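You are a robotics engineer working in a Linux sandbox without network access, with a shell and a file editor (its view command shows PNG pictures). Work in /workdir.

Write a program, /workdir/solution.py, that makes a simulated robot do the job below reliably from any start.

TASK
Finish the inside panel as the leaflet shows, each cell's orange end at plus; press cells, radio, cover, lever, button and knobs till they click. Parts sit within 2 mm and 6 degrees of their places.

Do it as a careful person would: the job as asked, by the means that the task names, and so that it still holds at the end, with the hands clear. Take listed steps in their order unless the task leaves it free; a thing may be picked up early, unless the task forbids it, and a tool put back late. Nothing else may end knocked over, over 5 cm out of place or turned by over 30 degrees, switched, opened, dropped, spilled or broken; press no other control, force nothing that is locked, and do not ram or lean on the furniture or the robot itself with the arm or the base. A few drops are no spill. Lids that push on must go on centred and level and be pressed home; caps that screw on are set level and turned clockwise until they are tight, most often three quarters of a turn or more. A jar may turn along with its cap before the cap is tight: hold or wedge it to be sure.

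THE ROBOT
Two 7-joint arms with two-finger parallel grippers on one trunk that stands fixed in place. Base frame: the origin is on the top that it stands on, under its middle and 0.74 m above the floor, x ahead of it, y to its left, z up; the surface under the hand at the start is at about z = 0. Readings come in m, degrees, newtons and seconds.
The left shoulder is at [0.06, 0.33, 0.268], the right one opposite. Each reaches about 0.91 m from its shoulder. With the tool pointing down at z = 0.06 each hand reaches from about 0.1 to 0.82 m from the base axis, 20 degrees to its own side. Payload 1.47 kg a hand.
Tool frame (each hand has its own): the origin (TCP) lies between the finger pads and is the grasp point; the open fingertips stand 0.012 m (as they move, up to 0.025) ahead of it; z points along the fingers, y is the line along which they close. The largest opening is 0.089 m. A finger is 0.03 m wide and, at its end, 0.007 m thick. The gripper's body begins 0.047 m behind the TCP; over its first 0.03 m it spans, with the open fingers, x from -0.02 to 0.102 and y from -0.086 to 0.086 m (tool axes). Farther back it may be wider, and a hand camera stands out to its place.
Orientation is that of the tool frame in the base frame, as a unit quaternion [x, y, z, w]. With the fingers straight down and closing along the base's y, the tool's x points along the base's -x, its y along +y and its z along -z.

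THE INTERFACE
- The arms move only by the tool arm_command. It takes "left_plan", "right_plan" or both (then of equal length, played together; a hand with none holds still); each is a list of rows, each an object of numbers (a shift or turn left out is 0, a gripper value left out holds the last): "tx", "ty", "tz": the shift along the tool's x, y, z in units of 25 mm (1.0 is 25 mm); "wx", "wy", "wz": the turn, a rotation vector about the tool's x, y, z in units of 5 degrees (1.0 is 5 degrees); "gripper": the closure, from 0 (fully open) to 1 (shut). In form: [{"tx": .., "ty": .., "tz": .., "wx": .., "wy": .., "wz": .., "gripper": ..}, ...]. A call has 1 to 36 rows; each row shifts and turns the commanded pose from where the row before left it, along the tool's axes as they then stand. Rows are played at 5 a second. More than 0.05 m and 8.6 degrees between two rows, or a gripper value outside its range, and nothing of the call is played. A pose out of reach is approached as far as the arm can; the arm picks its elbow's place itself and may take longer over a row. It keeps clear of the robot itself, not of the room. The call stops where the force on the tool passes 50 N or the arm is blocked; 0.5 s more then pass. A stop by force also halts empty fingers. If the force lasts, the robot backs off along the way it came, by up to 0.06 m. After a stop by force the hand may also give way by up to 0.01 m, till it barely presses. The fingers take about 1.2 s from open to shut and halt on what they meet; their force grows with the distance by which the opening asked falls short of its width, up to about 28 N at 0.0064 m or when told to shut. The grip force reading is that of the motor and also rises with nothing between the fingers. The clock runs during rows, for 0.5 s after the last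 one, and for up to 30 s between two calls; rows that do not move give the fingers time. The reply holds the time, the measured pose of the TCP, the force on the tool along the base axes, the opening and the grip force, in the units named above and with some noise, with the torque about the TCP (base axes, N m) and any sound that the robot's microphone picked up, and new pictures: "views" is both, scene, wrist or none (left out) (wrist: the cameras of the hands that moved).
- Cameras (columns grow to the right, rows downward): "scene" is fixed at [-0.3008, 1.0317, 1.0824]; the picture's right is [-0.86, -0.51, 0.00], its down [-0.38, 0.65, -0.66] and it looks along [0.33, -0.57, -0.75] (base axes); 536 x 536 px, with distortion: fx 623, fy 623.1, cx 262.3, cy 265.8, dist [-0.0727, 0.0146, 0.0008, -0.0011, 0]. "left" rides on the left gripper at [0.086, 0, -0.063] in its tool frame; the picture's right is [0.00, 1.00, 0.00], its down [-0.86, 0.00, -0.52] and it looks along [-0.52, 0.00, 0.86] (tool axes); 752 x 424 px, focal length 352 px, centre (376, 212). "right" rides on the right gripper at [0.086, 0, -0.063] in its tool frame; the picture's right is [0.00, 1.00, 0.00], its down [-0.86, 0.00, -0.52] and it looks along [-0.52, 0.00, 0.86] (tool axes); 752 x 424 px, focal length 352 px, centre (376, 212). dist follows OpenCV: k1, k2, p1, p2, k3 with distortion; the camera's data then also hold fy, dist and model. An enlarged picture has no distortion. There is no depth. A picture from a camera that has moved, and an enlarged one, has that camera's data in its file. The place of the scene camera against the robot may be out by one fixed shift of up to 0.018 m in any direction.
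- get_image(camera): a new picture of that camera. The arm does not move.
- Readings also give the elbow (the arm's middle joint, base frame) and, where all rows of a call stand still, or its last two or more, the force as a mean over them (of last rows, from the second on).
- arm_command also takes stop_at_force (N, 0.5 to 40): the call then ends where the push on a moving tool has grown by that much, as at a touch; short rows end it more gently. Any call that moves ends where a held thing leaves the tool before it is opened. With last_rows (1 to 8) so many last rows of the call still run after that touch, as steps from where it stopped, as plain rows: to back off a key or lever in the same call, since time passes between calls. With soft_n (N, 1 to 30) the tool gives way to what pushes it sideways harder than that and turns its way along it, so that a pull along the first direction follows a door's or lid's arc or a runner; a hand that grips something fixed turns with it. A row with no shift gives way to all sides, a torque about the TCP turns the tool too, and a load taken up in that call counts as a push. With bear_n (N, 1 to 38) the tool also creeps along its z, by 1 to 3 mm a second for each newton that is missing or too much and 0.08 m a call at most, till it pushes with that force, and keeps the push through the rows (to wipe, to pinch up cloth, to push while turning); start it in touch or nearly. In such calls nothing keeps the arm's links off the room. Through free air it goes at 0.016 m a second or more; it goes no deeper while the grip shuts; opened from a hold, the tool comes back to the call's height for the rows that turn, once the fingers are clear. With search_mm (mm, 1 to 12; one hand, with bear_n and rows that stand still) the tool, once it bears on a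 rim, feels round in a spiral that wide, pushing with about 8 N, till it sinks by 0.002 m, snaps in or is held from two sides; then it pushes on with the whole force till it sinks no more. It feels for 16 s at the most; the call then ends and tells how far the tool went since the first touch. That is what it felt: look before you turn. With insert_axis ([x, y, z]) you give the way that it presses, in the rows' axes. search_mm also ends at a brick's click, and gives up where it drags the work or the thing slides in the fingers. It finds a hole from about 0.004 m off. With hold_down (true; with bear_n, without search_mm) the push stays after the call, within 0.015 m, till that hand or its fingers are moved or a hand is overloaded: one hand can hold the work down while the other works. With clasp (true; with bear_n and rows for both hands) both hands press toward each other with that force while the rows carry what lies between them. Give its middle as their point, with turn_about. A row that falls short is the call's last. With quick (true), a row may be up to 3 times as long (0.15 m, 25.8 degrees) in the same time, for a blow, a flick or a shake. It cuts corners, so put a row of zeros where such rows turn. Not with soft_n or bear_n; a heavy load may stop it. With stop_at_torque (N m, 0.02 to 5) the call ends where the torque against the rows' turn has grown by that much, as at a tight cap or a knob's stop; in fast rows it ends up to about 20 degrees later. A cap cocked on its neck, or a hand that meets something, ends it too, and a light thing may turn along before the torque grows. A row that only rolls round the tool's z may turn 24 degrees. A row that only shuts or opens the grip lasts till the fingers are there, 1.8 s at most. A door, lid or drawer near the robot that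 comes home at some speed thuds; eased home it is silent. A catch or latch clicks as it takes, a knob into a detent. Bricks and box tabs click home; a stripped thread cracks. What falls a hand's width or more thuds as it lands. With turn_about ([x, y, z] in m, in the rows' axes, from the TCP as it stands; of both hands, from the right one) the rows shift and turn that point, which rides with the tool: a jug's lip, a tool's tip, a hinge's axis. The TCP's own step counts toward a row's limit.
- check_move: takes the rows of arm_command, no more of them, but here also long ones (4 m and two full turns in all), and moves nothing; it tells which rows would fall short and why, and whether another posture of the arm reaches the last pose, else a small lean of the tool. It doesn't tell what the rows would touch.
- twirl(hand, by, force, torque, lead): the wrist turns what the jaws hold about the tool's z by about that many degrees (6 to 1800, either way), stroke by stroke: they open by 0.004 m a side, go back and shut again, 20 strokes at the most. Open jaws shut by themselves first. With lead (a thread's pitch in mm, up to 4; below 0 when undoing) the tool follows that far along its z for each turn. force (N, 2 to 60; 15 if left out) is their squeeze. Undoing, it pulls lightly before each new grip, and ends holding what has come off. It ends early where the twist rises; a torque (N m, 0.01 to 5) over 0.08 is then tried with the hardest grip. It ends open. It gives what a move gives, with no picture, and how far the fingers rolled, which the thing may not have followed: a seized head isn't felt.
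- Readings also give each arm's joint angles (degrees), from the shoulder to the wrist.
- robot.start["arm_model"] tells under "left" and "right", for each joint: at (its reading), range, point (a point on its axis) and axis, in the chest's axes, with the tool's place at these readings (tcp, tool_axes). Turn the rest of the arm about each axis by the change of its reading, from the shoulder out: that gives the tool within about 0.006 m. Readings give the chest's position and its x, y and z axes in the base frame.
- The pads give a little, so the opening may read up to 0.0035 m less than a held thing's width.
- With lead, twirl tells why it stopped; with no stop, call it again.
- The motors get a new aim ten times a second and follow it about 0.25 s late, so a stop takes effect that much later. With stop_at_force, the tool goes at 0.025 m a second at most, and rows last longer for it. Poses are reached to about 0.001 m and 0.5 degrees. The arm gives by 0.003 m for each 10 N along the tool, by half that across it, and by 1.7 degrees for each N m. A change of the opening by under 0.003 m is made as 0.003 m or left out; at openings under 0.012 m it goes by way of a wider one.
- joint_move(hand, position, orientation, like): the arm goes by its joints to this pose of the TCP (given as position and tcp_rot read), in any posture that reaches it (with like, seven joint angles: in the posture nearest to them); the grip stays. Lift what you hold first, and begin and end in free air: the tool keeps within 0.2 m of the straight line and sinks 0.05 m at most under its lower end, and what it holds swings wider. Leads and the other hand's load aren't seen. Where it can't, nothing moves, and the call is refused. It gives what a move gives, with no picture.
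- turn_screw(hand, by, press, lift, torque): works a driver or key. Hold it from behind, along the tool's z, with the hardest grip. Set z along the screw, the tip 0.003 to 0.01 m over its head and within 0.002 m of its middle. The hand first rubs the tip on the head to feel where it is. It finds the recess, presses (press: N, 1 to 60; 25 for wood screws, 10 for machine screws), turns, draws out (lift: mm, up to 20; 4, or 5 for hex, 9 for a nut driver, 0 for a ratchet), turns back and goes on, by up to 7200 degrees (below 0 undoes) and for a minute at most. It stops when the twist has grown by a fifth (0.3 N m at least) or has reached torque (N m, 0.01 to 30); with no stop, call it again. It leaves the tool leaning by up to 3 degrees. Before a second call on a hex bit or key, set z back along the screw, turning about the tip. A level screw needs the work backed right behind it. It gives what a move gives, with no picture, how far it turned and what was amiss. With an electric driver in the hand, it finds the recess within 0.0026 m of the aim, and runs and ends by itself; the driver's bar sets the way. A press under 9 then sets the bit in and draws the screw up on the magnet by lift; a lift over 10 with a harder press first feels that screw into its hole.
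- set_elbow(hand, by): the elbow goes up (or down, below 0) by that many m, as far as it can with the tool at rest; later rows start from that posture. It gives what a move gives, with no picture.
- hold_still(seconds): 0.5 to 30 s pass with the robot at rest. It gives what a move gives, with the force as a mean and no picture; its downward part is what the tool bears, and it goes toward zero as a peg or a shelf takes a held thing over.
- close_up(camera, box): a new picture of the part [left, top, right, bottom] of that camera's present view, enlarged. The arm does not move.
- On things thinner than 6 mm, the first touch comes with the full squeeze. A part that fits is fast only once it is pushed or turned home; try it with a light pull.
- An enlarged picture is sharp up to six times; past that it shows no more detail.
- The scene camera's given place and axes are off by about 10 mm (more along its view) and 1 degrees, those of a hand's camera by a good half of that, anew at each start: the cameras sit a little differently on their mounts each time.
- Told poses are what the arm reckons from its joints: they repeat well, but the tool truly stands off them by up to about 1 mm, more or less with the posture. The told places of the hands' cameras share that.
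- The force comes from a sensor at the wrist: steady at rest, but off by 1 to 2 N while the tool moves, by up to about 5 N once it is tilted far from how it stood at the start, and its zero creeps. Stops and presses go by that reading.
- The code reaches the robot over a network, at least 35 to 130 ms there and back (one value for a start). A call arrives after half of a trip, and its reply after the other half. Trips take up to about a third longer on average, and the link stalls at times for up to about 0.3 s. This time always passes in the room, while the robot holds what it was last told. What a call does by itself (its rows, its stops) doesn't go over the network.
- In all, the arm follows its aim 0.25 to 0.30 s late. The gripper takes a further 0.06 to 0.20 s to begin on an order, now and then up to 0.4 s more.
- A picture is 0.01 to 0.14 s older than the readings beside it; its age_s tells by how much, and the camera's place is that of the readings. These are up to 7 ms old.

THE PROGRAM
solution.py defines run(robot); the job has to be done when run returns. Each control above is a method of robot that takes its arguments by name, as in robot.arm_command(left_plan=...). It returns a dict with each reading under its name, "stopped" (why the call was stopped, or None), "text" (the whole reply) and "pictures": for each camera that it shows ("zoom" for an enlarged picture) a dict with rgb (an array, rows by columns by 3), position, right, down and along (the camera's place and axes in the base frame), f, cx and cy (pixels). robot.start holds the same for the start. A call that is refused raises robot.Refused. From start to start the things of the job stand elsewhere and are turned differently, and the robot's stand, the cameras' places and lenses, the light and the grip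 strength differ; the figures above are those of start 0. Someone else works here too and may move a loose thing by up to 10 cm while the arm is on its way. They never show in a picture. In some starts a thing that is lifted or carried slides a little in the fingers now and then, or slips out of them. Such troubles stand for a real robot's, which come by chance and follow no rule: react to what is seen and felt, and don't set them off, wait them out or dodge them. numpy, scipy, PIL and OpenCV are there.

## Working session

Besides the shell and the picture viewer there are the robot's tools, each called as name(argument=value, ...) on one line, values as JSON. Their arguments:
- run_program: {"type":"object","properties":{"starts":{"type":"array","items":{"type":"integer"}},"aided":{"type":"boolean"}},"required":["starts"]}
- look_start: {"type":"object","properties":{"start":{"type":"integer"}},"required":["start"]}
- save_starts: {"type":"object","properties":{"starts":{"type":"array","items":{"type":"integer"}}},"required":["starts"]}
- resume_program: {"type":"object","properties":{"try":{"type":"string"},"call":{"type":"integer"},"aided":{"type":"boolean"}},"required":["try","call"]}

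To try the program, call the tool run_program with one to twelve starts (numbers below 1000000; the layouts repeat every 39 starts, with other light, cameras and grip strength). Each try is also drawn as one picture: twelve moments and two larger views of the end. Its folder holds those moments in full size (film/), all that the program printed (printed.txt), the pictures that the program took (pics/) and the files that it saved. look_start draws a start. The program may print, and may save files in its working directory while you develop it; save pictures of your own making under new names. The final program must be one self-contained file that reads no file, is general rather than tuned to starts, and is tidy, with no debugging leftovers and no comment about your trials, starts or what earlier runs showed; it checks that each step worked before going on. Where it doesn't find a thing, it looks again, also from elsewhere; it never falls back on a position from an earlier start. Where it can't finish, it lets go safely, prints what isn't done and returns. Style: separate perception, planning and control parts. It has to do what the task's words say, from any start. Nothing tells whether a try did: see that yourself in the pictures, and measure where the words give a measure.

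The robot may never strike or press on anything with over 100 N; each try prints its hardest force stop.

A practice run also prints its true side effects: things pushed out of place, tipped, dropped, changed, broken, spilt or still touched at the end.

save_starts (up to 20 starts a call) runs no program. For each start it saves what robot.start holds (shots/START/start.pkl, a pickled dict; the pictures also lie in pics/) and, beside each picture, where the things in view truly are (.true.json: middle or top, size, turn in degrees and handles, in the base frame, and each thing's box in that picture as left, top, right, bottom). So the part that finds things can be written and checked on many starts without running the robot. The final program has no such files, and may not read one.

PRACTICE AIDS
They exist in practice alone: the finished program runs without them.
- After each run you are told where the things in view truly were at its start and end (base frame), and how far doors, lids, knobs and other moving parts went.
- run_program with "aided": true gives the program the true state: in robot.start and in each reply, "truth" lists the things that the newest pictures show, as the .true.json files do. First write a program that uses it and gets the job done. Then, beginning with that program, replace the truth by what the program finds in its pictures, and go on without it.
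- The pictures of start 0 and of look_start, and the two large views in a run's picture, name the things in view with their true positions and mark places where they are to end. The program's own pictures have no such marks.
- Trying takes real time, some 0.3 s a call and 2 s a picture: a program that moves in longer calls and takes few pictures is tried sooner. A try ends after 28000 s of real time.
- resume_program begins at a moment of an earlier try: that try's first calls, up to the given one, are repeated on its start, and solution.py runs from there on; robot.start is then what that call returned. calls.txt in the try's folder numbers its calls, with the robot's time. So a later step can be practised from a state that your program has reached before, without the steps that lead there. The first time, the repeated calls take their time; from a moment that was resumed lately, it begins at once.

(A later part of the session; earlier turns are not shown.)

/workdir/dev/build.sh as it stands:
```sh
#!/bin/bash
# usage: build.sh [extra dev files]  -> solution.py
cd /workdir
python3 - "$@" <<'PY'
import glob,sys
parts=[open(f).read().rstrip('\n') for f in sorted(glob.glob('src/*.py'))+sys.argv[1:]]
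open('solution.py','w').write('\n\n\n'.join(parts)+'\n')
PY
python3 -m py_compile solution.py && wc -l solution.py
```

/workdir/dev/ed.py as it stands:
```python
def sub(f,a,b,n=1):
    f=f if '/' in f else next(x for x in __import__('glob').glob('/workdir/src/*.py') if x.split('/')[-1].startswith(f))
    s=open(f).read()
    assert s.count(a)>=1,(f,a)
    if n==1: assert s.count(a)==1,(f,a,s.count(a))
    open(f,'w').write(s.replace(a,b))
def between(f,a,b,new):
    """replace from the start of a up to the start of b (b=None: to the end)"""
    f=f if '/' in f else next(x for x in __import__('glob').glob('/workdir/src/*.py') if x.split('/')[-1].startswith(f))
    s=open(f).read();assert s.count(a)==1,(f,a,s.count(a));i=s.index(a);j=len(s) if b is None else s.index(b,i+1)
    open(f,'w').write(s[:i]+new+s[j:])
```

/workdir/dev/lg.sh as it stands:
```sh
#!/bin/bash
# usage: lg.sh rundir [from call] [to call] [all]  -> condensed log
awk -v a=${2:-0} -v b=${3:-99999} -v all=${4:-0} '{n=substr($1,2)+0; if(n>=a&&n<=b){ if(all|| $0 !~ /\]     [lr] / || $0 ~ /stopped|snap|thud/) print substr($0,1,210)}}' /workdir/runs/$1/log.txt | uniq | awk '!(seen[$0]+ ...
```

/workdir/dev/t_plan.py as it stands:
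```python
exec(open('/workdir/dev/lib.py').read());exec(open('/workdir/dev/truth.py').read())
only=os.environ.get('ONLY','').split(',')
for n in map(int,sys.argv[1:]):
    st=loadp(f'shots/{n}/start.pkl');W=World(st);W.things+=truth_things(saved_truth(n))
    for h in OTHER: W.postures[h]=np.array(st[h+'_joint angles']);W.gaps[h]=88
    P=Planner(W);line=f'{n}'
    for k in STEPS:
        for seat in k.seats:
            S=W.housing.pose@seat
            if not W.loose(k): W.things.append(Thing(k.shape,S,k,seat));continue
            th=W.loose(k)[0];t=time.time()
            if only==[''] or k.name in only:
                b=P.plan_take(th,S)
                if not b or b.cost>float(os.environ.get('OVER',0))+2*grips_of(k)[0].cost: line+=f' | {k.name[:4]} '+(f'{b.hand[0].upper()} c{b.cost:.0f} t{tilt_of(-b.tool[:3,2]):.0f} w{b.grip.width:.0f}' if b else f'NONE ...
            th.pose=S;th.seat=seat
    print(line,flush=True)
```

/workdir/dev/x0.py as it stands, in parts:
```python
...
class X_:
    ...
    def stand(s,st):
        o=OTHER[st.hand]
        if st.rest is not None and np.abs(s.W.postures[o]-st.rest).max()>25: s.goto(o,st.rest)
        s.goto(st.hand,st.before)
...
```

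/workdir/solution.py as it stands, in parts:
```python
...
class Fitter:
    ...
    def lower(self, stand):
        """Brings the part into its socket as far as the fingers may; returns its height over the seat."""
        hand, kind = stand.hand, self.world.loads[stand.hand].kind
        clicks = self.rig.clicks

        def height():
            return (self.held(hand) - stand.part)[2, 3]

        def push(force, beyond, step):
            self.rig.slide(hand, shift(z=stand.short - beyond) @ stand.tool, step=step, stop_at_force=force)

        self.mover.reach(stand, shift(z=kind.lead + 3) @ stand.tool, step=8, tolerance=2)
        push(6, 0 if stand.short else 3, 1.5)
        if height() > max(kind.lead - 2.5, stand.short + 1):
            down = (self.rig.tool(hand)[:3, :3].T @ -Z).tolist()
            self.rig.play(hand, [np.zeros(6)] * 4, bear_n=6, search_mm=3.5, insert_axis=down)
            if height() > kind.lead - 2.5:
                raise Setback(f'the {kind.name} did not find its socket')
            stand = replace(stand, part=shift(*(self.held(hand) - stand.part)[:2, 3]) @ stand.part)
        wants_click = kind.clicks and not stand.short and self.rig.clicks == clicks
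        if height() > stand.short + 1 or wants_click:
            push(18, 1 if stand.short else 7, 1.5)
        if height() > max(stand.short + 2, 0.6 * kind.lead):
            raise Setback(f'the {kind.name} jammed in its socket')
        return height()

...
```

```bash
cd /workdir && pkill -f t_plan.py; cat dev/p1.txt | tail -n +10; echo ---121; dev/lg.sh 029_start121 128 150 1 | cut -c1-170; echo ---121b;  dev/lg.sh 029_start121 352 368 1 | cut -c1-170; echo ---126; dev/lg.sh 029_start126 90 104 1 | cut -c1-170
```

```text
26 | butt L c28 t15 w21 [166 264]
28 | cell R c19 t20 w14 [ 188 -340] | cell R c19 t20 w14 [ 203 -385]
30 | leve L c34 t10 w35 [ 48 217]
---121
[128 262.4]     r joint_move p [ 220.3 -294.3  102.8] e [-0.2  0.2 -0.3] gap 57.9 F [ 0.1 -0.1 -0.4]   
[129 263.6]     r rows3  p [ 220.4 -294.6   89.2] e [-0.1 -0.1  0.1] gap 57.9 F [ 0.1  0.  -0.6]   
[131 263.6]   in hand carrier [0.5 0.4 0.3 0.3 2.2 0. ] sup 0.66 0.66
[131 263.6]   socket housing moved [-0.   0.4  0.   0.   0.   0.2] sup [0.53, 0.54] base [ 0.  0.  0.  0. -0.  0.] at [ 220.6 -309.6   20. ]
[132 266.1]     r rows3  p [ 219.5 -293.7   76.2] e [-0.5  0.  -0. ] gap 57.9 F [ 0.   0.  -0.4]   
[133 269.0]     r rows10 stop_at_force=6 p [ 219.5 -293.4   65.2] e [0. 0. 0.] gap 57.9 F [0.3 1.1 0.3] stopped in row 10   
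[134 270.2]     r rows3 stop_at_force=18 p [ 220.7 -293.9   62.9] e [ 0.7 -0.2  1.7] gap 57.9 F [-0.4 -0.1  5.2]   
[134 270.2]   lowered to 4.8
[135 271.8]     r grip 0.30 p [ 220.6 -294.1   62.9] e [ 0.6 -0.4  1.7] gap 62.1 F [ 0.   0.  -0.2]   
[136 273.7]     r rows6  p [ 220.1 -279.   111.3] e [ 0.4 -1.3 -0.3] gap 62.1 F [ 0.  -0.1  0.1]   
[136 273.7]   plan_press 0s right cost 9.8 tilt 0 w 0.0 open 0 short 0.0 grip [   0.    -0.    24.3 -180.     0.     0. ]
[137 275.6]     r grip 1.00 p [ 220.3 -279.   111.4] e [ 0.6 -1.3 -0.2] gap 0.0 F [0. 0. 0.]   
[138 278.8]     r joint_move p [354.3 -52.5 318.4] e [-0.1  0.2  0.2] gap 0.0 F [ 0.1  0.6 -0.2]   
[139 281.9]     r joint_move p [ 271.2 -283.1  121.5] e [0.3 0.1 0.2] gap 0.0 F [0.1 0.5 0. ]   
[140 283.1]     r joint_move p [ 220.6 -309.7   86.6] e [-0.  -0.1 -0.2] gap 0.0 F [ 0.1  0.1 -0.2]   
[141 284.3]     r rows3  p [ 220.  -309.7   64.7] e [-0.6 -0.1 -0.1] gap 0.0 F [-0.1  0.  -0.2]   
[142 286.1]     r rows10 stop_at_force=8 p [ 220.8 -309.8   59.8] e [0. 0. 0.] gap 0.0 F [0.4 0.3 1.3] stopped in row 6 (  
[143 287.8]     r rows10 stop_at_force=22 p [ 221.2 -309.7   59.7] e [0. 0. 0.] gap 0.0 F [-0.1  0.5  3. ] stopped in row 6 (  
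[144 289.6]     r rows6  p [ 220.9 -309.8  114.2] e [-0.2 -0.1 -0.5] gap 0.0 F [ 0.3  0.1 -0.5]   
[144 289.6] PRINT Trying again: the carrier is not home.
[144 289.6] ADVANCE carrier
[144 289.6]   plan_look 1s right cost 5.2 tilt 10 w 88.8 open 89 short 0.0 grip [ 285.5 -272.2  200.1  170.8   45.8  -14.9]
[145 292.2]     r grip 0.00 p [ 220.8 -309.8  113.9] e [-0.3 -0.1 -0.8] gap 88.8 F [ 0.2  0.3 -0.5]   
[146 294.5]     r joint_move p [ 500.1 -259.6  422.1] e [-0.3  0.8  0.1] gap 88.8 F [ 0.2  0.5 -0.4]   
[147 297.5]     r joint_move p [ 284.9 -272.6  200.2] e [-0.6 -0.4  0.1] gap 88.8 F [ 0.2  0.1 -0.1]   
[148 297.5]   look round True [([221.0, -310.0], [58.0, 90.0])]
[149 297.5]   plan_look 1s right cost 6.7 tilt 20 w 88.8 open 89 short 0.0 grip [ 229.  -314.5  217.6  -41.5 -155.1   -7.3]
[150 300.7]     r joint_move p [ 382.6 -284.1  287.5] e [-0.1 -0.3 -0.1] gap 88.8 F [ 0.4  0.2 -0.4]   
---121b
[352 708.0]   recognise 7s [  98. -107.] [28. 30.] ['privacy knob', 'thumb knob'] -> ('privacy knob', 0.86, False, array([  96.9, -104.6,   13.1]), 0, None)
[352 708.0]   plan_take 1s left cost 11.1 tilt 0 w 22.0 open 36 short 0.0 grip [  -0.    -0.    35.7 -173.9  -46.6   -0. ]
[353 722.1]     l grip 0.59 p [  36.3 -149.5  179.4] e [ 0.3 -0.5 -0. ] gap 35.5 F [0.8 0.2 0. ]   
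[354 723.9]     l joint_move p [  77.4 -160.   149.2] e [ 0.6 -0.8  0.1] gap 35.5 F [0.4 0.6 0.1]   
[355 725.8]     l joint_move p [  51.3 -178.3   95.8] e [ 0.1 -0.1  0.2] gap 35.5 F [ 0.6  0.3 -0.3]   
[357 725.8]   confirm cassette [ 0.6 -0.4  0.   0.   0.1  0. ] 0.9 [  51.6 -178.3    9. ]
[358 727.5]     l rows3  p [  51.9 -178.    71.5] e [ 0.1  0.5 -0.1] gap 35.5 F [ 0.5  0.5 -0.2]   
[359 730.0]     l rows9 stop_at_force=6 p [  52.2 -178.2   35.7] e [0.5 0.2 0.1] gap 35.5 F [ 0.7  0.4 -0.1]   
[360 731.6]     l grip 1.00 p [  52.2 -178.1   35.6] e [ 0.5  0.3 -0. ] gap 0.0 F [ 0.5  0.4 -0.3]   
[361 733.0]     l grip 0.59 p [  52.2 -178.1   35.6] e [ 0.5  0.3 -0. ] gap 35.8 F [ 0.9  0.5 -0.1]   
[362 735.4]     l rows9  p [  52.5 -178.6  121.2] e [0.6 0.  0.6] gap 35.8 F [ 0.3  0.2 -0.5]   
[362 735.4] PRINT Trying again: the fingers missed the cassette.
[362 735.4] ADVANCE cassette
[363 735.4]   look round False [([100.0, -219.0], [36.0, 43.0])]
[363 735.4]   plan_look 1s left cost 5.3 tilt 10 w 88.8 open 89 short 0.0 grip [  35.5 -181.7  165.1   44.1  164.5   -3.9]
[364 737.9]     l grip 0.00 p [  52.5 -178.6  120.8] e [0.6 0.  0.2] gap 88.3 F [ 0.5  0.4 -0.5]   
[365 739.1]     l joint_move p [  35.4 -181.5  165.8] e [-0.1  0.2  0.7] gap 88.3 F [ 0.9  0.4 -1.2]   
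[366 739.1]   look round True [([100.0, -219.0], [36.0, 43.0])]
[367 739.1]   plan_look 1s left cost 5.3 tilt 10 w 88.8 open 89 short 0.0 grip [ 137.9 -154.3  165.1  151.1   87.3  -13.2]
[368 743.3]     l joint_move p [ 93.8 -44.1 185.6] e [0.1 0.3 0.5] gap 88.3 F [ 0.1  0.5 -0.4]   
---126
[90 186.9]     r joint_move p [ 104.8 -830.7  366.7] e [0.8 0.5 0.5] gap 88.8 F [ 0.2 -0.3  0.3]   
[91 190.0]     l joint_move p [426.1 400.4 361.8] e [ 0.   0.2 -0.2] gap 72.1 F [ 0.1 -0.4 -0.3]   
[92 192.2]     l joint_move p [ 380.6 -224.2   94.1] e [-0.9  0.3 -0.3] gap 72.1 F [ 0.5 -0.4  0.2]   
[94 192.2]   confirm carrier [ 0.8 -0.5  0.1  0.1  0.  -0.1] 0.88 [ 382.8 -225.1   10.5]
[95 194.9]     l rows3  p [ 382.5 -225.1   70.7] e [ 0.  -0.   0.2] gap 72.1 F [ 0.3  0.  -0.3]   
[96 197.3]     l rows9 stop_at_force=6 p [ 382.3 -225.3   34.9] e [-0.3 -0.2  0.4] gap 72.1 F [ 0.3 -0.3 -0.1]   
[97 199.6]     l grip 1.00 p [ 382.2 -225.2   34.5] e [-0.4 -0.1 -0. ] gap 2.7 F [ 0.3 -0.3 -0.1]   
[98 201.4]     l grip 0.19 p [ 382.2 -225.2   34.5] e [-0.4 -0.1 -0. ] gap 72.4 F [ 0.3 -0.5 -0.1]   
[99 203.7]     l rows8  p [ 382.4 -224.9  119. ] e [ 0.1  0.2 -0.5] gap 72.4 F [ 0.1 -0.1 -0.4]   
[99 203.7] PRINT Trying again: the fingers missed the carrier.
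[99 203.7] ADVANCE carrier
[99 203.7]   plan_look 1s left cost 3.7 tilt 5 w 88.8 open 89 short 0.0 grip [ 382.8 -258.9  179.4  124.7 -124.7    5.4]
[100 205.5]     l grip 0.00 p [ 382.3 -225.1  119. ] e [-0.  -0.  -0.5] gap 88.3 F [ 0.  -0.3 -0.3]   
[101 206.5]     l joint_move p [ 382.9 -259.5  179.5] e [ 0.1 -0.6  0.1] gap 88.3 F [ 0.4 -0.1 -0.5]   
[102 206.5]   look round True [([383.0, -225.0], [58.0, 90.0]), ([419.0, -172.0], [67.0, 107.0])]
[103 206.5]   plan_look 1s left cost 3.7 tilt 5 w 88.8 open 89 short 0.0 grip [ 436.1 -201.4  179.4  153.6  -88.7    6.7]
[104 208.8]     l joint_move p [ 436.2 -201.4  179.5] e [0.1 0.  0.1] gap 88.3 F [ 0.6 -0.1 -0.1]   
```

```bash
cd /workdir && dev/lg.sh 029_start121 108 128 1 | cut -c1-170; dev/lg.sh 029_start121 150 192 0 | cut -c1-190; ls runs/029_start121/v01[2-8]*.jpg
```

```text
[108 215.7]     l rows6  p [ 229.  -237.8  117.7] e [-0.2 -0.   0.4] gap 14.1 F [0.2 0.  0.1]   
[108 215.7] ADVANCE carrier
[108 215.7]   plan_look 0s right cost 3.7 tilt 5 w 88.8 open 89 short 0.0 grip [ 439.4 -509.   179.4  153.6  -88.7    6.7]
[109 218.8]     r grip 0.00 p [ -69.8 -816.2  366.4] e [ 0.2 -0.3  0.2] gap 88.8 F [ 0.1 -0.1  0.2]   
[110 220.6]     l joint_move p [373.2 127.2 362.2] e [0.2 0.1 0.1] gap 14.1 F [0.5 0.3 0. ]   
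[111 223.1]     l joint_move p [320.4 597.3 362.5] e [-0.   0.2  0.4] gap 14.1 F [ 0.6 -0.1 -0.3]   
[112 225.4]     l joint_move p [103.8 831.3 365.9] e [ 0.4  0.1 -0.3] gap 14.1 F [0.7 0.3 0.2]   
[113 227.3]     r joint_move p [ 259.  -757.8  395.2] e [0.4 0.2 0.1] gap 88.8 F [-0.1  0.3  0.1]   
[114 228.9]     r joint_move p [ 439.6 -508.7  178.8] e [ 0.2  0.3 -0.6] gap 88.8 F [ 0.2 -0.2 -0.2]   
[115 228.9]   recognise 6s [ 422.5 -479.8] [71.4 98.8] ['cover', 'carrier'] -> ('carrier', 0.88, False, array([ 423. , -479.3,   10.2]), 0, 2.0)
[115 228.9]   plan_look 0s right cost 3.7 tilt 5 w 88.8 open 89 short 0.0 grip [ 494.8 -654.5  179.4  153.6  -88.7    6.7]
[116 238.2]     r joint_move p [ 495.3 -653.4  179.4] e [ 0.5  1.1 -0. ] gap 88.8 F [ 0.3  0.3 -0.2]   
[117 238.2]   recognise 6s [ 477.9 -625.2] [ 69.5 106.7] ['cover', 'carrier'] -> ('cover', 0.91, False, array([ 477.3, -624.5,    8.7]), 0, None)
[117 238.2]   plan_take 1s right cost 19.6 tilt 30 w 58.0 open 72 short 0.0 grip [  0.   16.1  38.4 110.4 110.4 -29.6]
[118 247.7]     r grip 0.19 p [ 494.5 -654.9  179.4] e [-0.3 -0.4 -0. ] gap 72.0 F [ 0.   0.1 -0.1]   
[119 249.0]     r joint_move p [ 435.6 -522.5   90.4] e [-0.2  0.5 -0.2] gap 72.0 F [ 0.2  0.4 -0.2]   
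[121 249.0]   confirm carrier [-0.6  0.4 -0.3  0.  -0.   0. ] 0.89 [ 422.4 -478.9    9.9]
[122 251.1]     r rows4  p [ 432.1 -511.1   69.7] e [0.3 0.1 0.3] gap 72.0 F [ 0.2  0.2 -0.2]   
[123 253.5]     r rows9 stop_at_force=6 p [ 426.6 -494.    37.9] e [-0.2  0.1 -0.2] gap 72.0 F [ 0.1  0.4 -0.2]   
[124 255.1]     r grip 1.00 p [ 426.6 -494.1   38.1] e [-0.2  0.  -0. ] gap 57.9 F [0.2 0.3 0.4]   
[125 257.3]     r rows8  p [ 427.  -494.2   93.2] e [ 0.4 -0.1  0.1] gap 57.9 F [ 0.2  0.3 -0.6]   
[126 257.3]   in hand carrier [ 0.4  0.2 -0.4  0.2  0.2  0.2] sup 0.62 0.65
[126 257.3] ADVANCE carrier
[126 257.3]   plan_put 0s right cost 9.6 tilt 30 w 57.9 open 62 short 4 grip [ -0.1  15.5  38.1 109.9 110.6 -29.6]
[127 260.1]     r joint_move p [ 334.8 -504.6  288.3] e [-0.1  0.4  0.7] gap 57.9 F [ 0.5 -0.1 -0.9]   
[128 262.4]     r joint_move p [ 220.3 -294.3  102.8] e [-0.2  0.2 -0.3] gap 57.9 F [ 0.1 -0.1 -0.4]   
[152 302.9]   search 21s [ 220.6 -309.6   35. ] [58. 90.] carrier -> (0.77, array([ 220.1, -313.9,   37.2]), 10, [1.0, 1.1])
[152 302.9]   plan_take 14s right cost 31.9 tilt 50 w 58.0 open 72 short 0.0 grip [ -0.  -35.   30.7 -90.7  90.7  52.4]
[157 339.7]   confirm carrier [-0.8  0.5 -0.5 -0.3  3.4 -0.6] 0.87 [ 219.2 -313.2   36.8]
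[162 347.9]   in hand carrier [-0.7  0.5 -0.   0.3 -0.   0. ] sup 0.79 0.81
[162 347.9] ADVANCE carrier
[162 347.9]   plan_put 0s None
[162 347.9]   plan_exchange 3s ('right cost 0.0 tilt 16 w 57.9 open 66 short 0.0 grip [  0.1 -35.6  30.6 -90.9  90.7  52.6]', 'left cost 0.0 tilt 44 w 3.0 open 11 short 0.0 grip [  27.5   29
[168 361.3]   in hand carrier [-0.5  0.4  0.2  0.3 -0.8 -0.5] sup 0.65 0.74
[174 370.7]   in hand carrier [-0.  -0.2  0.1 -0.1  0.   0.1] sup 0.67 0.73
[174 370.7] ADVANCE carrier
[174 370.7]   plan_put 0s left cost 4.0 tilt 0 w 3.2 open 7 short 2 grip [  27.6   29.1   40.  -127.1 -127.2    0. ]
[180 381.4]   in hand carrier [ 0.2  0.4  0.4 -0.1  1.8  0.3] sup 0.68 0.72
[180 381.4]   socket housing moved [-0.3 -0.4  0.   0.   0.  -0.1] sup [0.49, 0.61] base [ 0.  0.  0. -0.  0. -0.] at [ 220.3 -310.    20. ]
[182 386.8]   lowered to 1.52
[184 389.7]   plan_press 0s right cost 9.8 tilt 0 w 0.0 open 0 short 0.0 grip [   0.    -0.    24.3 -180.     0.     0. ]
[192 409.3]     r rows10 stop_at_force=8 p [ 221.  -309.7   52.9] e [0. 0. 0.] gap 0.0 F [ 0.1 -0.1  1. ] stopped in row 10   
runs/029_start121/v0121_pre_carrier.jpg
runs/029_start121/v0126_in_carrier.jpg
runs/029_start121/v0131_in_carrier.jpg
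runs/029_start121/v0131_sock0.jpg
runs/029_start121/v0131_sock1.jpg
runs/029_start121/v0152_sea0_carrier.jpg
runs/029_start121/v0152_sea1_carrier.jpg
runs/029_start121/v0157_pre_carrier.jpg
runs/029_start121/v0162_in_carrier.jpg
runs/029_start121/v0168_in_carrier.jpg
runs/029_start121/v0174_in_carrier.jpg
runs/029_start121/v0180_in_carrier.jpg
runs/029_start121/v0180_sock0.jpg
runs/029_start121/v0180_sock1.jpg
```

```bash
cd /workdir && dev/lg.sh 029_start123 62 90 1 | cut -c1-230; echo;  dev/lg.sh 029_start123 284 312 1 | cut -c1-230; echo; grep -n "stopped" runs/029_start124/log.txt | grep -v "stop_at_force=\(3\|3.5\|6\|8\|14\|18\) " | cut -c1-200; grep -i "force" runs/029_start124/printed.txt | head
```

```text
[62 128.0]   in hand radio [-0.5  0.3  0.4 -0.1 -0.4  0.4] sup 0.94 0.95
[62 128.0] ADVANCE radio
[62 128.0]   plan_put 0s left cost 0.1 tilt 1 w 9.9 open 14 short 0 grip [  -0.7    0.2   43.7    0.8 -179.5    0.3]
[63 131.3]     r joint_move p [ 441.7 -524.8  345.5] e [0.5 1.  0. ] gap 36.8 F [ 0.4  0.  -0.3]   
[64 133.2]     r joint_move p [ 102.3 -830.7  366.6] e [-1.4  0.5  0.4] gap 36.8 F [0. 0. 0.]   
[65 135.4]     l joint_move p [282.3 -89.4 169.6] e [-0.1  0.5 -0.1] gap 9.9 F [-0.1 -0.5 -0.4]   
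[66 137.3]     l joint_move p [ 271.5 -137.9  108.1] e [-0.8  0.9 -0.6] gap 9.9 F [ 0.  -0.1  0.3]   
[67 139.4]     l rows3  p [ 272.7 -138.7   94.7] e [0.4 0.1 0. ] gap 9.9 F [0.1 0.1 0.1]   
[69 139.4]   in hand radio [ 0.1  0.1 -0.1  0.1 -0.1 -0.2] sup 0.87 0.87
[69 139.4]   socket housing moved [ 1.   1.2 -0.  -0.   0.  -0.3] sup [0.65, 0.72] base [-0.  0.  0. -0.  0.  0.] at [ 270.7 -139.8   20. ]
[70 141.6]     l rows3  p [ 270.7 -140.2   81.7] e [-0.5 -0.2  0.1] gap 9.9 F [-0.1  0.1  0.2]   
[71 143.8]     l rows15 stop_at_force=6 p [ 271.3 -140.3   75.8] e [0. 0. 0.] gap 9.9 F [-0.3  0.   0.2] stopped in row 8 (  
[72 146.0]     l rows13 stop_at_force=18 p [ 271.  -140.4   75.1] e [0. 0. 0.] gap 9.9 F [-0.2  0.6  0.2] stopped in row 8 (  
[73 147.8]     l rows6  p [ 271.1 -139.4  109.6] e [-0.1  0.6  1. ] gap 9.9 F [-0.1  0.1  0.2]   
[73 147.8] PRINT Trying again: the radio jammed in its socket.
[73 147.8] ADVANCE radio
[73 147.8]   plan_put 0s left cost 0.1 tilt 1 w 9.9 open 14 short 0 grip [  -0.6    0.1   43.6    0.6 -179.3    0.2]
[74 152.4]     l joint_move p [ 270.5 -139.4  108.8] e [0.4 0.3 0.2] gap 9.9 F [-0.2 -0.1  0.1]   
[75 153.7]     l rows3  p [ 270.4 -139.5   94.1] e [ 0.3  0.2 -0.5] gap 9.9 F [0.  0.  0.2]   
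[77 153.7]   in hand radio [ 0.2  0.1 -0.3 -0.2  0.2 -0.2] sup 0.91 0.91
[77 153.7]   socket housing moved [-1.5 -0.5 -0.   0.   0.  -0.1] sup [0.67, 0.68] base [ 0. -0.  0. -0. -0. -0.] at [ 269.2 -140.3   20. ]
[78 155.9]     l rows3  p [ 268.8 -140.6   82.1] e [-0.  -0.4  0.8] gap 9.9 F [-0.2 -0.1  0.1]   
[79 158.1]     l rows15 stop_at_force=6 p [ 268.9 -140.5   75.8] e [0. 0. 0.] gap 9.9 F [0.  0.3 0.7] stopped in row 8 (  
[80 161.9]     l rows4 bear_n=6 search_mm=3.5 p [ 268.8 -139.5   65.9] e [0. 0. 0.] gap 9.9 F [ 0.3 -0.7  1.2] stopped in row 4 (left hand): it sank and bears again, or is held from two sides; the comm  anded p
[81 164.0]     l rows7 stop_at_force=18 p [ 269.  -140.2   62.2] e [0. 0. 0.] gap 9.9 F [-2.   5.1 12.9]  snap 
[81 164.0]   lowered to -1.1
[82 165.8]     l grip 0.84 p [ 269.1 -140.1   62.1] e [ 0.1  0.1 -0.1] gap 14.1 F [-0.1  0.   0.1]   
[83 167.7]     l rows6  p [ 269.2 -139.6  110.9] e [0. 0. 0.] gap 14.1 F [-0.1 -0.1  0. ]   
[83 167.7] ADVANCE carrier
[83 167.7]   plan_look 1s left cost 3.8 tilt 5 w 88.8 open 89 short 0.0 grip [ 373.  -172.8  179.4   -0.  -175.    -0. ]
[84 170.2]     l grip 0.00 p [ 269.4 -139.9  111. ] e [ 0.2 -0.3  0.1] gap 88.8 F [-0.1  0.2  0. ]   
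[85 171.6]     l joint_move p [ 372.9 -173.   179.8] e [-0.1 -0.2  0.4] gap 88.8 F [0.  0.  0.1]   
[86 171.6]   recognise 7s [ 406.8 -172.8] [ 69.9 104.5] ['cover', 'carrier'] -> ('cover', 1.03, False, array([ 403.5, -173.7,    8.3]), 0, None)
[86 171.6]   plan_look 0s right cost 3.7 tilt 5 w 88.8 open 89 short 0.0 grip [ 358.  -343.7  179.4  179.8   -0.     7.9]
[87 181.3]     r grip 0.00 p [ 104.  -831.6  365.9] e [ 0.3 -0.4 -0.3] gap 88.8 F [-0.1  0.  -0.1]   
[88 184.5]     l joint_move p [419.8 427.7 362.1] e [ 0.1 -0.5  0. ] gap 88.8 F [-0.2  0.1  0.4]   
[89 186.8]     l joint_move p [103.9 830.3 366.7] e [ 0.3 -0.8  0.5] gap 88.8 F [-0.2  0.   0.6]   
[90 189.4]     r joint_move p [ 357.6 -342.7  178.9] e [-0.4  1.  -0.5] gap 88.8 F [0.1 0.2 0. ]   

[284 580.8]     l grip 1.00 p [166.9 -42.6  35.2] e [ 0.   0.5 -0.1] gap 21.8 F [0.5 0.5 0.3]   
[285 583.1]     l rows8  p [167.4 -42.5  90.2] e [ 0.5  0.1 -0. ] gap 21.8 F [ 0.7  0.6 -0.3]   
[286 583.1]   in hand cassette [-0.6 -0.4  0.4  0.1 -0.7 -0.2] sup 0.77 0.81
[286 583.1] ADVANCE cassette
[286 583.1]   plan_put 0s left cost 0.1 tilt 0 w 21.8 open 26 short 0 grip [   0.2   -0.6   35.9  142.1 -109.8    0.4]
[287 586.1]     l joint_move p [215.7 -70.2 148. ] e [-0.  -0.1  0.2] gap 21.8 F [ 0.7  0.5 -0.2]   
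[288 588.1]     l joint_move p [271.5 -89.7 100.3] e [-0.  -0.2 -0.6] gap 21.8 F [ 0.7  0.4 -0.7]   
[289 589.4]     l rows3  p [271.2 -89.5  87. ] e [-0.3  0.   0.1] gap 21.8 F [ 0.7  0.5 -0.4]   
[291 589.4]   in hand cassette [ 0.1  0.  -0.1 -0.   0.3 -0.3] sup 0.8 0.76
[291 589.4]   socket housing moved [-1.  0.  0.  0. -0. -0.] sup [0.62, 0.63] base [ 0.  0.  0. -0.  0.  0.] at [270.3 -88.9  25. ]
[292 592.0]     l rows3  p [270.2 -89.5  73.6] e [-0.3 -0.  -0.2] gap 21.8 F [ 0.4  0.4 -0.2]   
[293 594.0]     l rows11 stop_at_force=6 p [270.4 -89.4  68.2] e [0. 0. 0.] gap 21.8 F [0.4 1.6 0.7] stopped in row 7 (  
[294 596.1]     l rows10 stop_at_force=18 p [270.6 -89.5  68.2] e [0. 0. 0.] gap 21.8 F [0.8 1.2 0.6] stopped in row 7 (  
[295 598.0]     l rows6  p [270.6 -89.1 101. ] e [0.1 0.4 0.2] gap 21.8 F [ 0.5  0.7 -0.6]   
[295 598.0] PRINT Trying again: the cassette jammed in its socket.
[295 598.0] ADVANCE cassette
[295 598.0]   plan_put 0s left cost 0.0 tilt 0 w 21.8 open 26 short 0 grip [   0.2   -0.6   35.8  142.  -110.3    0.1]
[296 599.4]     l rows3  p [270.8 -89.4  86.9] e [0.3 0.1 0.1] gap 21.8 F [ 0.5  0.5 -0.3]   
[298 599.4]   in hand cassette [-0.2 -0.  -0.2  0.1  0.8  0.4] sup 0.79 0.76
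[298 599.4]   socket housing moved [ 0.1 -0.2  0.  -0.  -0.  -0.1] sup [0.6, 0.61] base [ 0.  0.  0. -0.  0.  0.] at [270.4 -89.   25. ]
[299 602.2]     l rows3  p [270.3 -90.5  73.5] e [-0.5 -0.4 -0.1] gap 21.8 F [ 0.8  0.6 -0.3]   
[300 604.2]     l rows11 stop_at_force=6 p [270.6 -89.6  67.6] e [0. 0. 0.] gap 21.8 F [ 0.8  0.4 -0.5] stopped in row 7 (  
[301 607.2]     l rows10 stop_at_force=18 p [270.7 -89.8  60. ] e [0. 0. 0.] gap 21.8 F [0.  1.9 0.7] stopped in row 10   
[301 607.2]   lowered to -0.63
[302 608.5]     l grip 0.71 p [270.5 -90.7  60. ] e [-0.2 -0.9  0. ] gap 25.6 F [0.7 0.4 0. ]   
[303 610.4]     l rows6  p [271.2 -90.5 115.1] e [ 0.3 -0.2  0.1] gap 25.6 F [0.6 0.3 0.1]   
[303 610.4] ADVANCE spindle
[303 610.4]   plan_take 1s right cost 7.8 tilt 0 w 8.0 open 22 short 0.0 grip [  -0.    -0.    47.8 -127.3 -127.3   -0. ]
[304 613.4]     r grip 0.75 p [ 103.5 -831.1  366.4] e [-0.2  0.1  0.2] gap 22.1 F [-0.1  0.1 -0.6]   
[305 616.1]     l joint_move p [549.1 206.4 287.1] e [ 0.1 -0.  -1.1] gap 25.6 F [ 0.9  0.6 -0.1]   
[306 618.3]     l joint_move p [471.6 618.4 365.6] e [-0.2 -0.2 -0.6] gap 25.6 F [0.8 0.8 0.1]   
[307 620.2]     r joint_move p [ 334.1 -583.   362.3] e [0.2 0.2 0.3] gap 22.1 F [-0.3  0.1 -0.2]   
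[308 622.8]     r joint_move p [ 369.6 -122.1  362.5] e [-0.2  0.3  0.5] gap 22.1 F [-0.2  0.1 -0.3]   
[309 625.0]     r joint_move p [250.9 300.  113.1] e [-0.1  0.1  0.3] gap 22.1 F [-0.1  0.2 -0.5]   
[311 625.0]   confirm spindle [-0.4  0.3  0.1 -0.   0.2 -0.2] 0.93 [250.6 300.2  25.1]
[312 627.0]     r rows3  p [250.8 299.4  88.8] e [-0.  -0.8 -0.1] gap 22.1 F [-0.2  0.5 -0.1]   

112:[107 215.9]     l rows4 bear_n=6 search_mm=3.5 p [270.9 139.6  58.1] e [0. 0. 0.] gap 58.1 F [-0.6  0.1 -0.2] stopped in row 4 (left hand): it sank and bears again, or is held from two sides; the 
385:[331 605.1]     r rows11 stop_at_force=40 p [269.6 261.3  98.1] e [0. 0. 0.] gap 0.0 F [-0.7 -2.6  4. ] stopped in row 10  snap 
419:[358 678.4]     l rows4 bear_n=6 search_mm=3.5 p [268.8 262.3 103.3] e [0. 0. 0.] gap 20.5 F [-0.5 -0.4  0.9] stopped in row 4 (left hand): it sank and bears again, or is held from two sides; the 
433:[370 703.6]     r rows10 stop_at_force=40 p [269.7 262.6 106.4] e [0. 0. 0.] gap 0.0 F [-0.3  0.7  0. ] stopped in row 9 ( snap 
458:[391 740.8]     l rows4 bear_n=6 search_mm=3.5 p [275.9 366.3  68.2] e [0. 0. 0.] gap 7.6 F [-0.3 -0.7  0.2] stopped in row 4 (left hand): it sank and bears again, or is held from two sides; the c
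469:[400 756.9]     l rows8 stop_at_force=28 p [270.5 367.2  76.3] e [0. 0. 0.] gap 0.0 F [-0.9 -0.9  1. ] stopped in row 7 ( snap 
490:[417 783.0]     l rows4 bear_n=6 search_mm=3.5 p [276.6 318.2  69.1] e [0. 0. 0.] gap 8.1 F [-0.3 -0.7  0. ] stopped in row 4 (left hand): it sank and bears again, or is held from two sides; the c
```

```bash
cd /workdir && python - <<'E'
exec(open('/workdir/dev/ed.py').read())
sub('e4',"""        if height() > max(kind.lead - 2.5, stand.short + 1):
            down""","""        if height() > max(stand.short + 1, 0.6 * kind.lead):
            down""")
E
ls dev/resume.txt; dev/build.sh dev/dbg.py && python -c "
import ast;ast.parse(open('solution.py').read())" && wc -l solution.py
```

```text
2617 solution.py
2617 solution.py
ls: cannot access 'dev/resume.txt': No such file or directory
```

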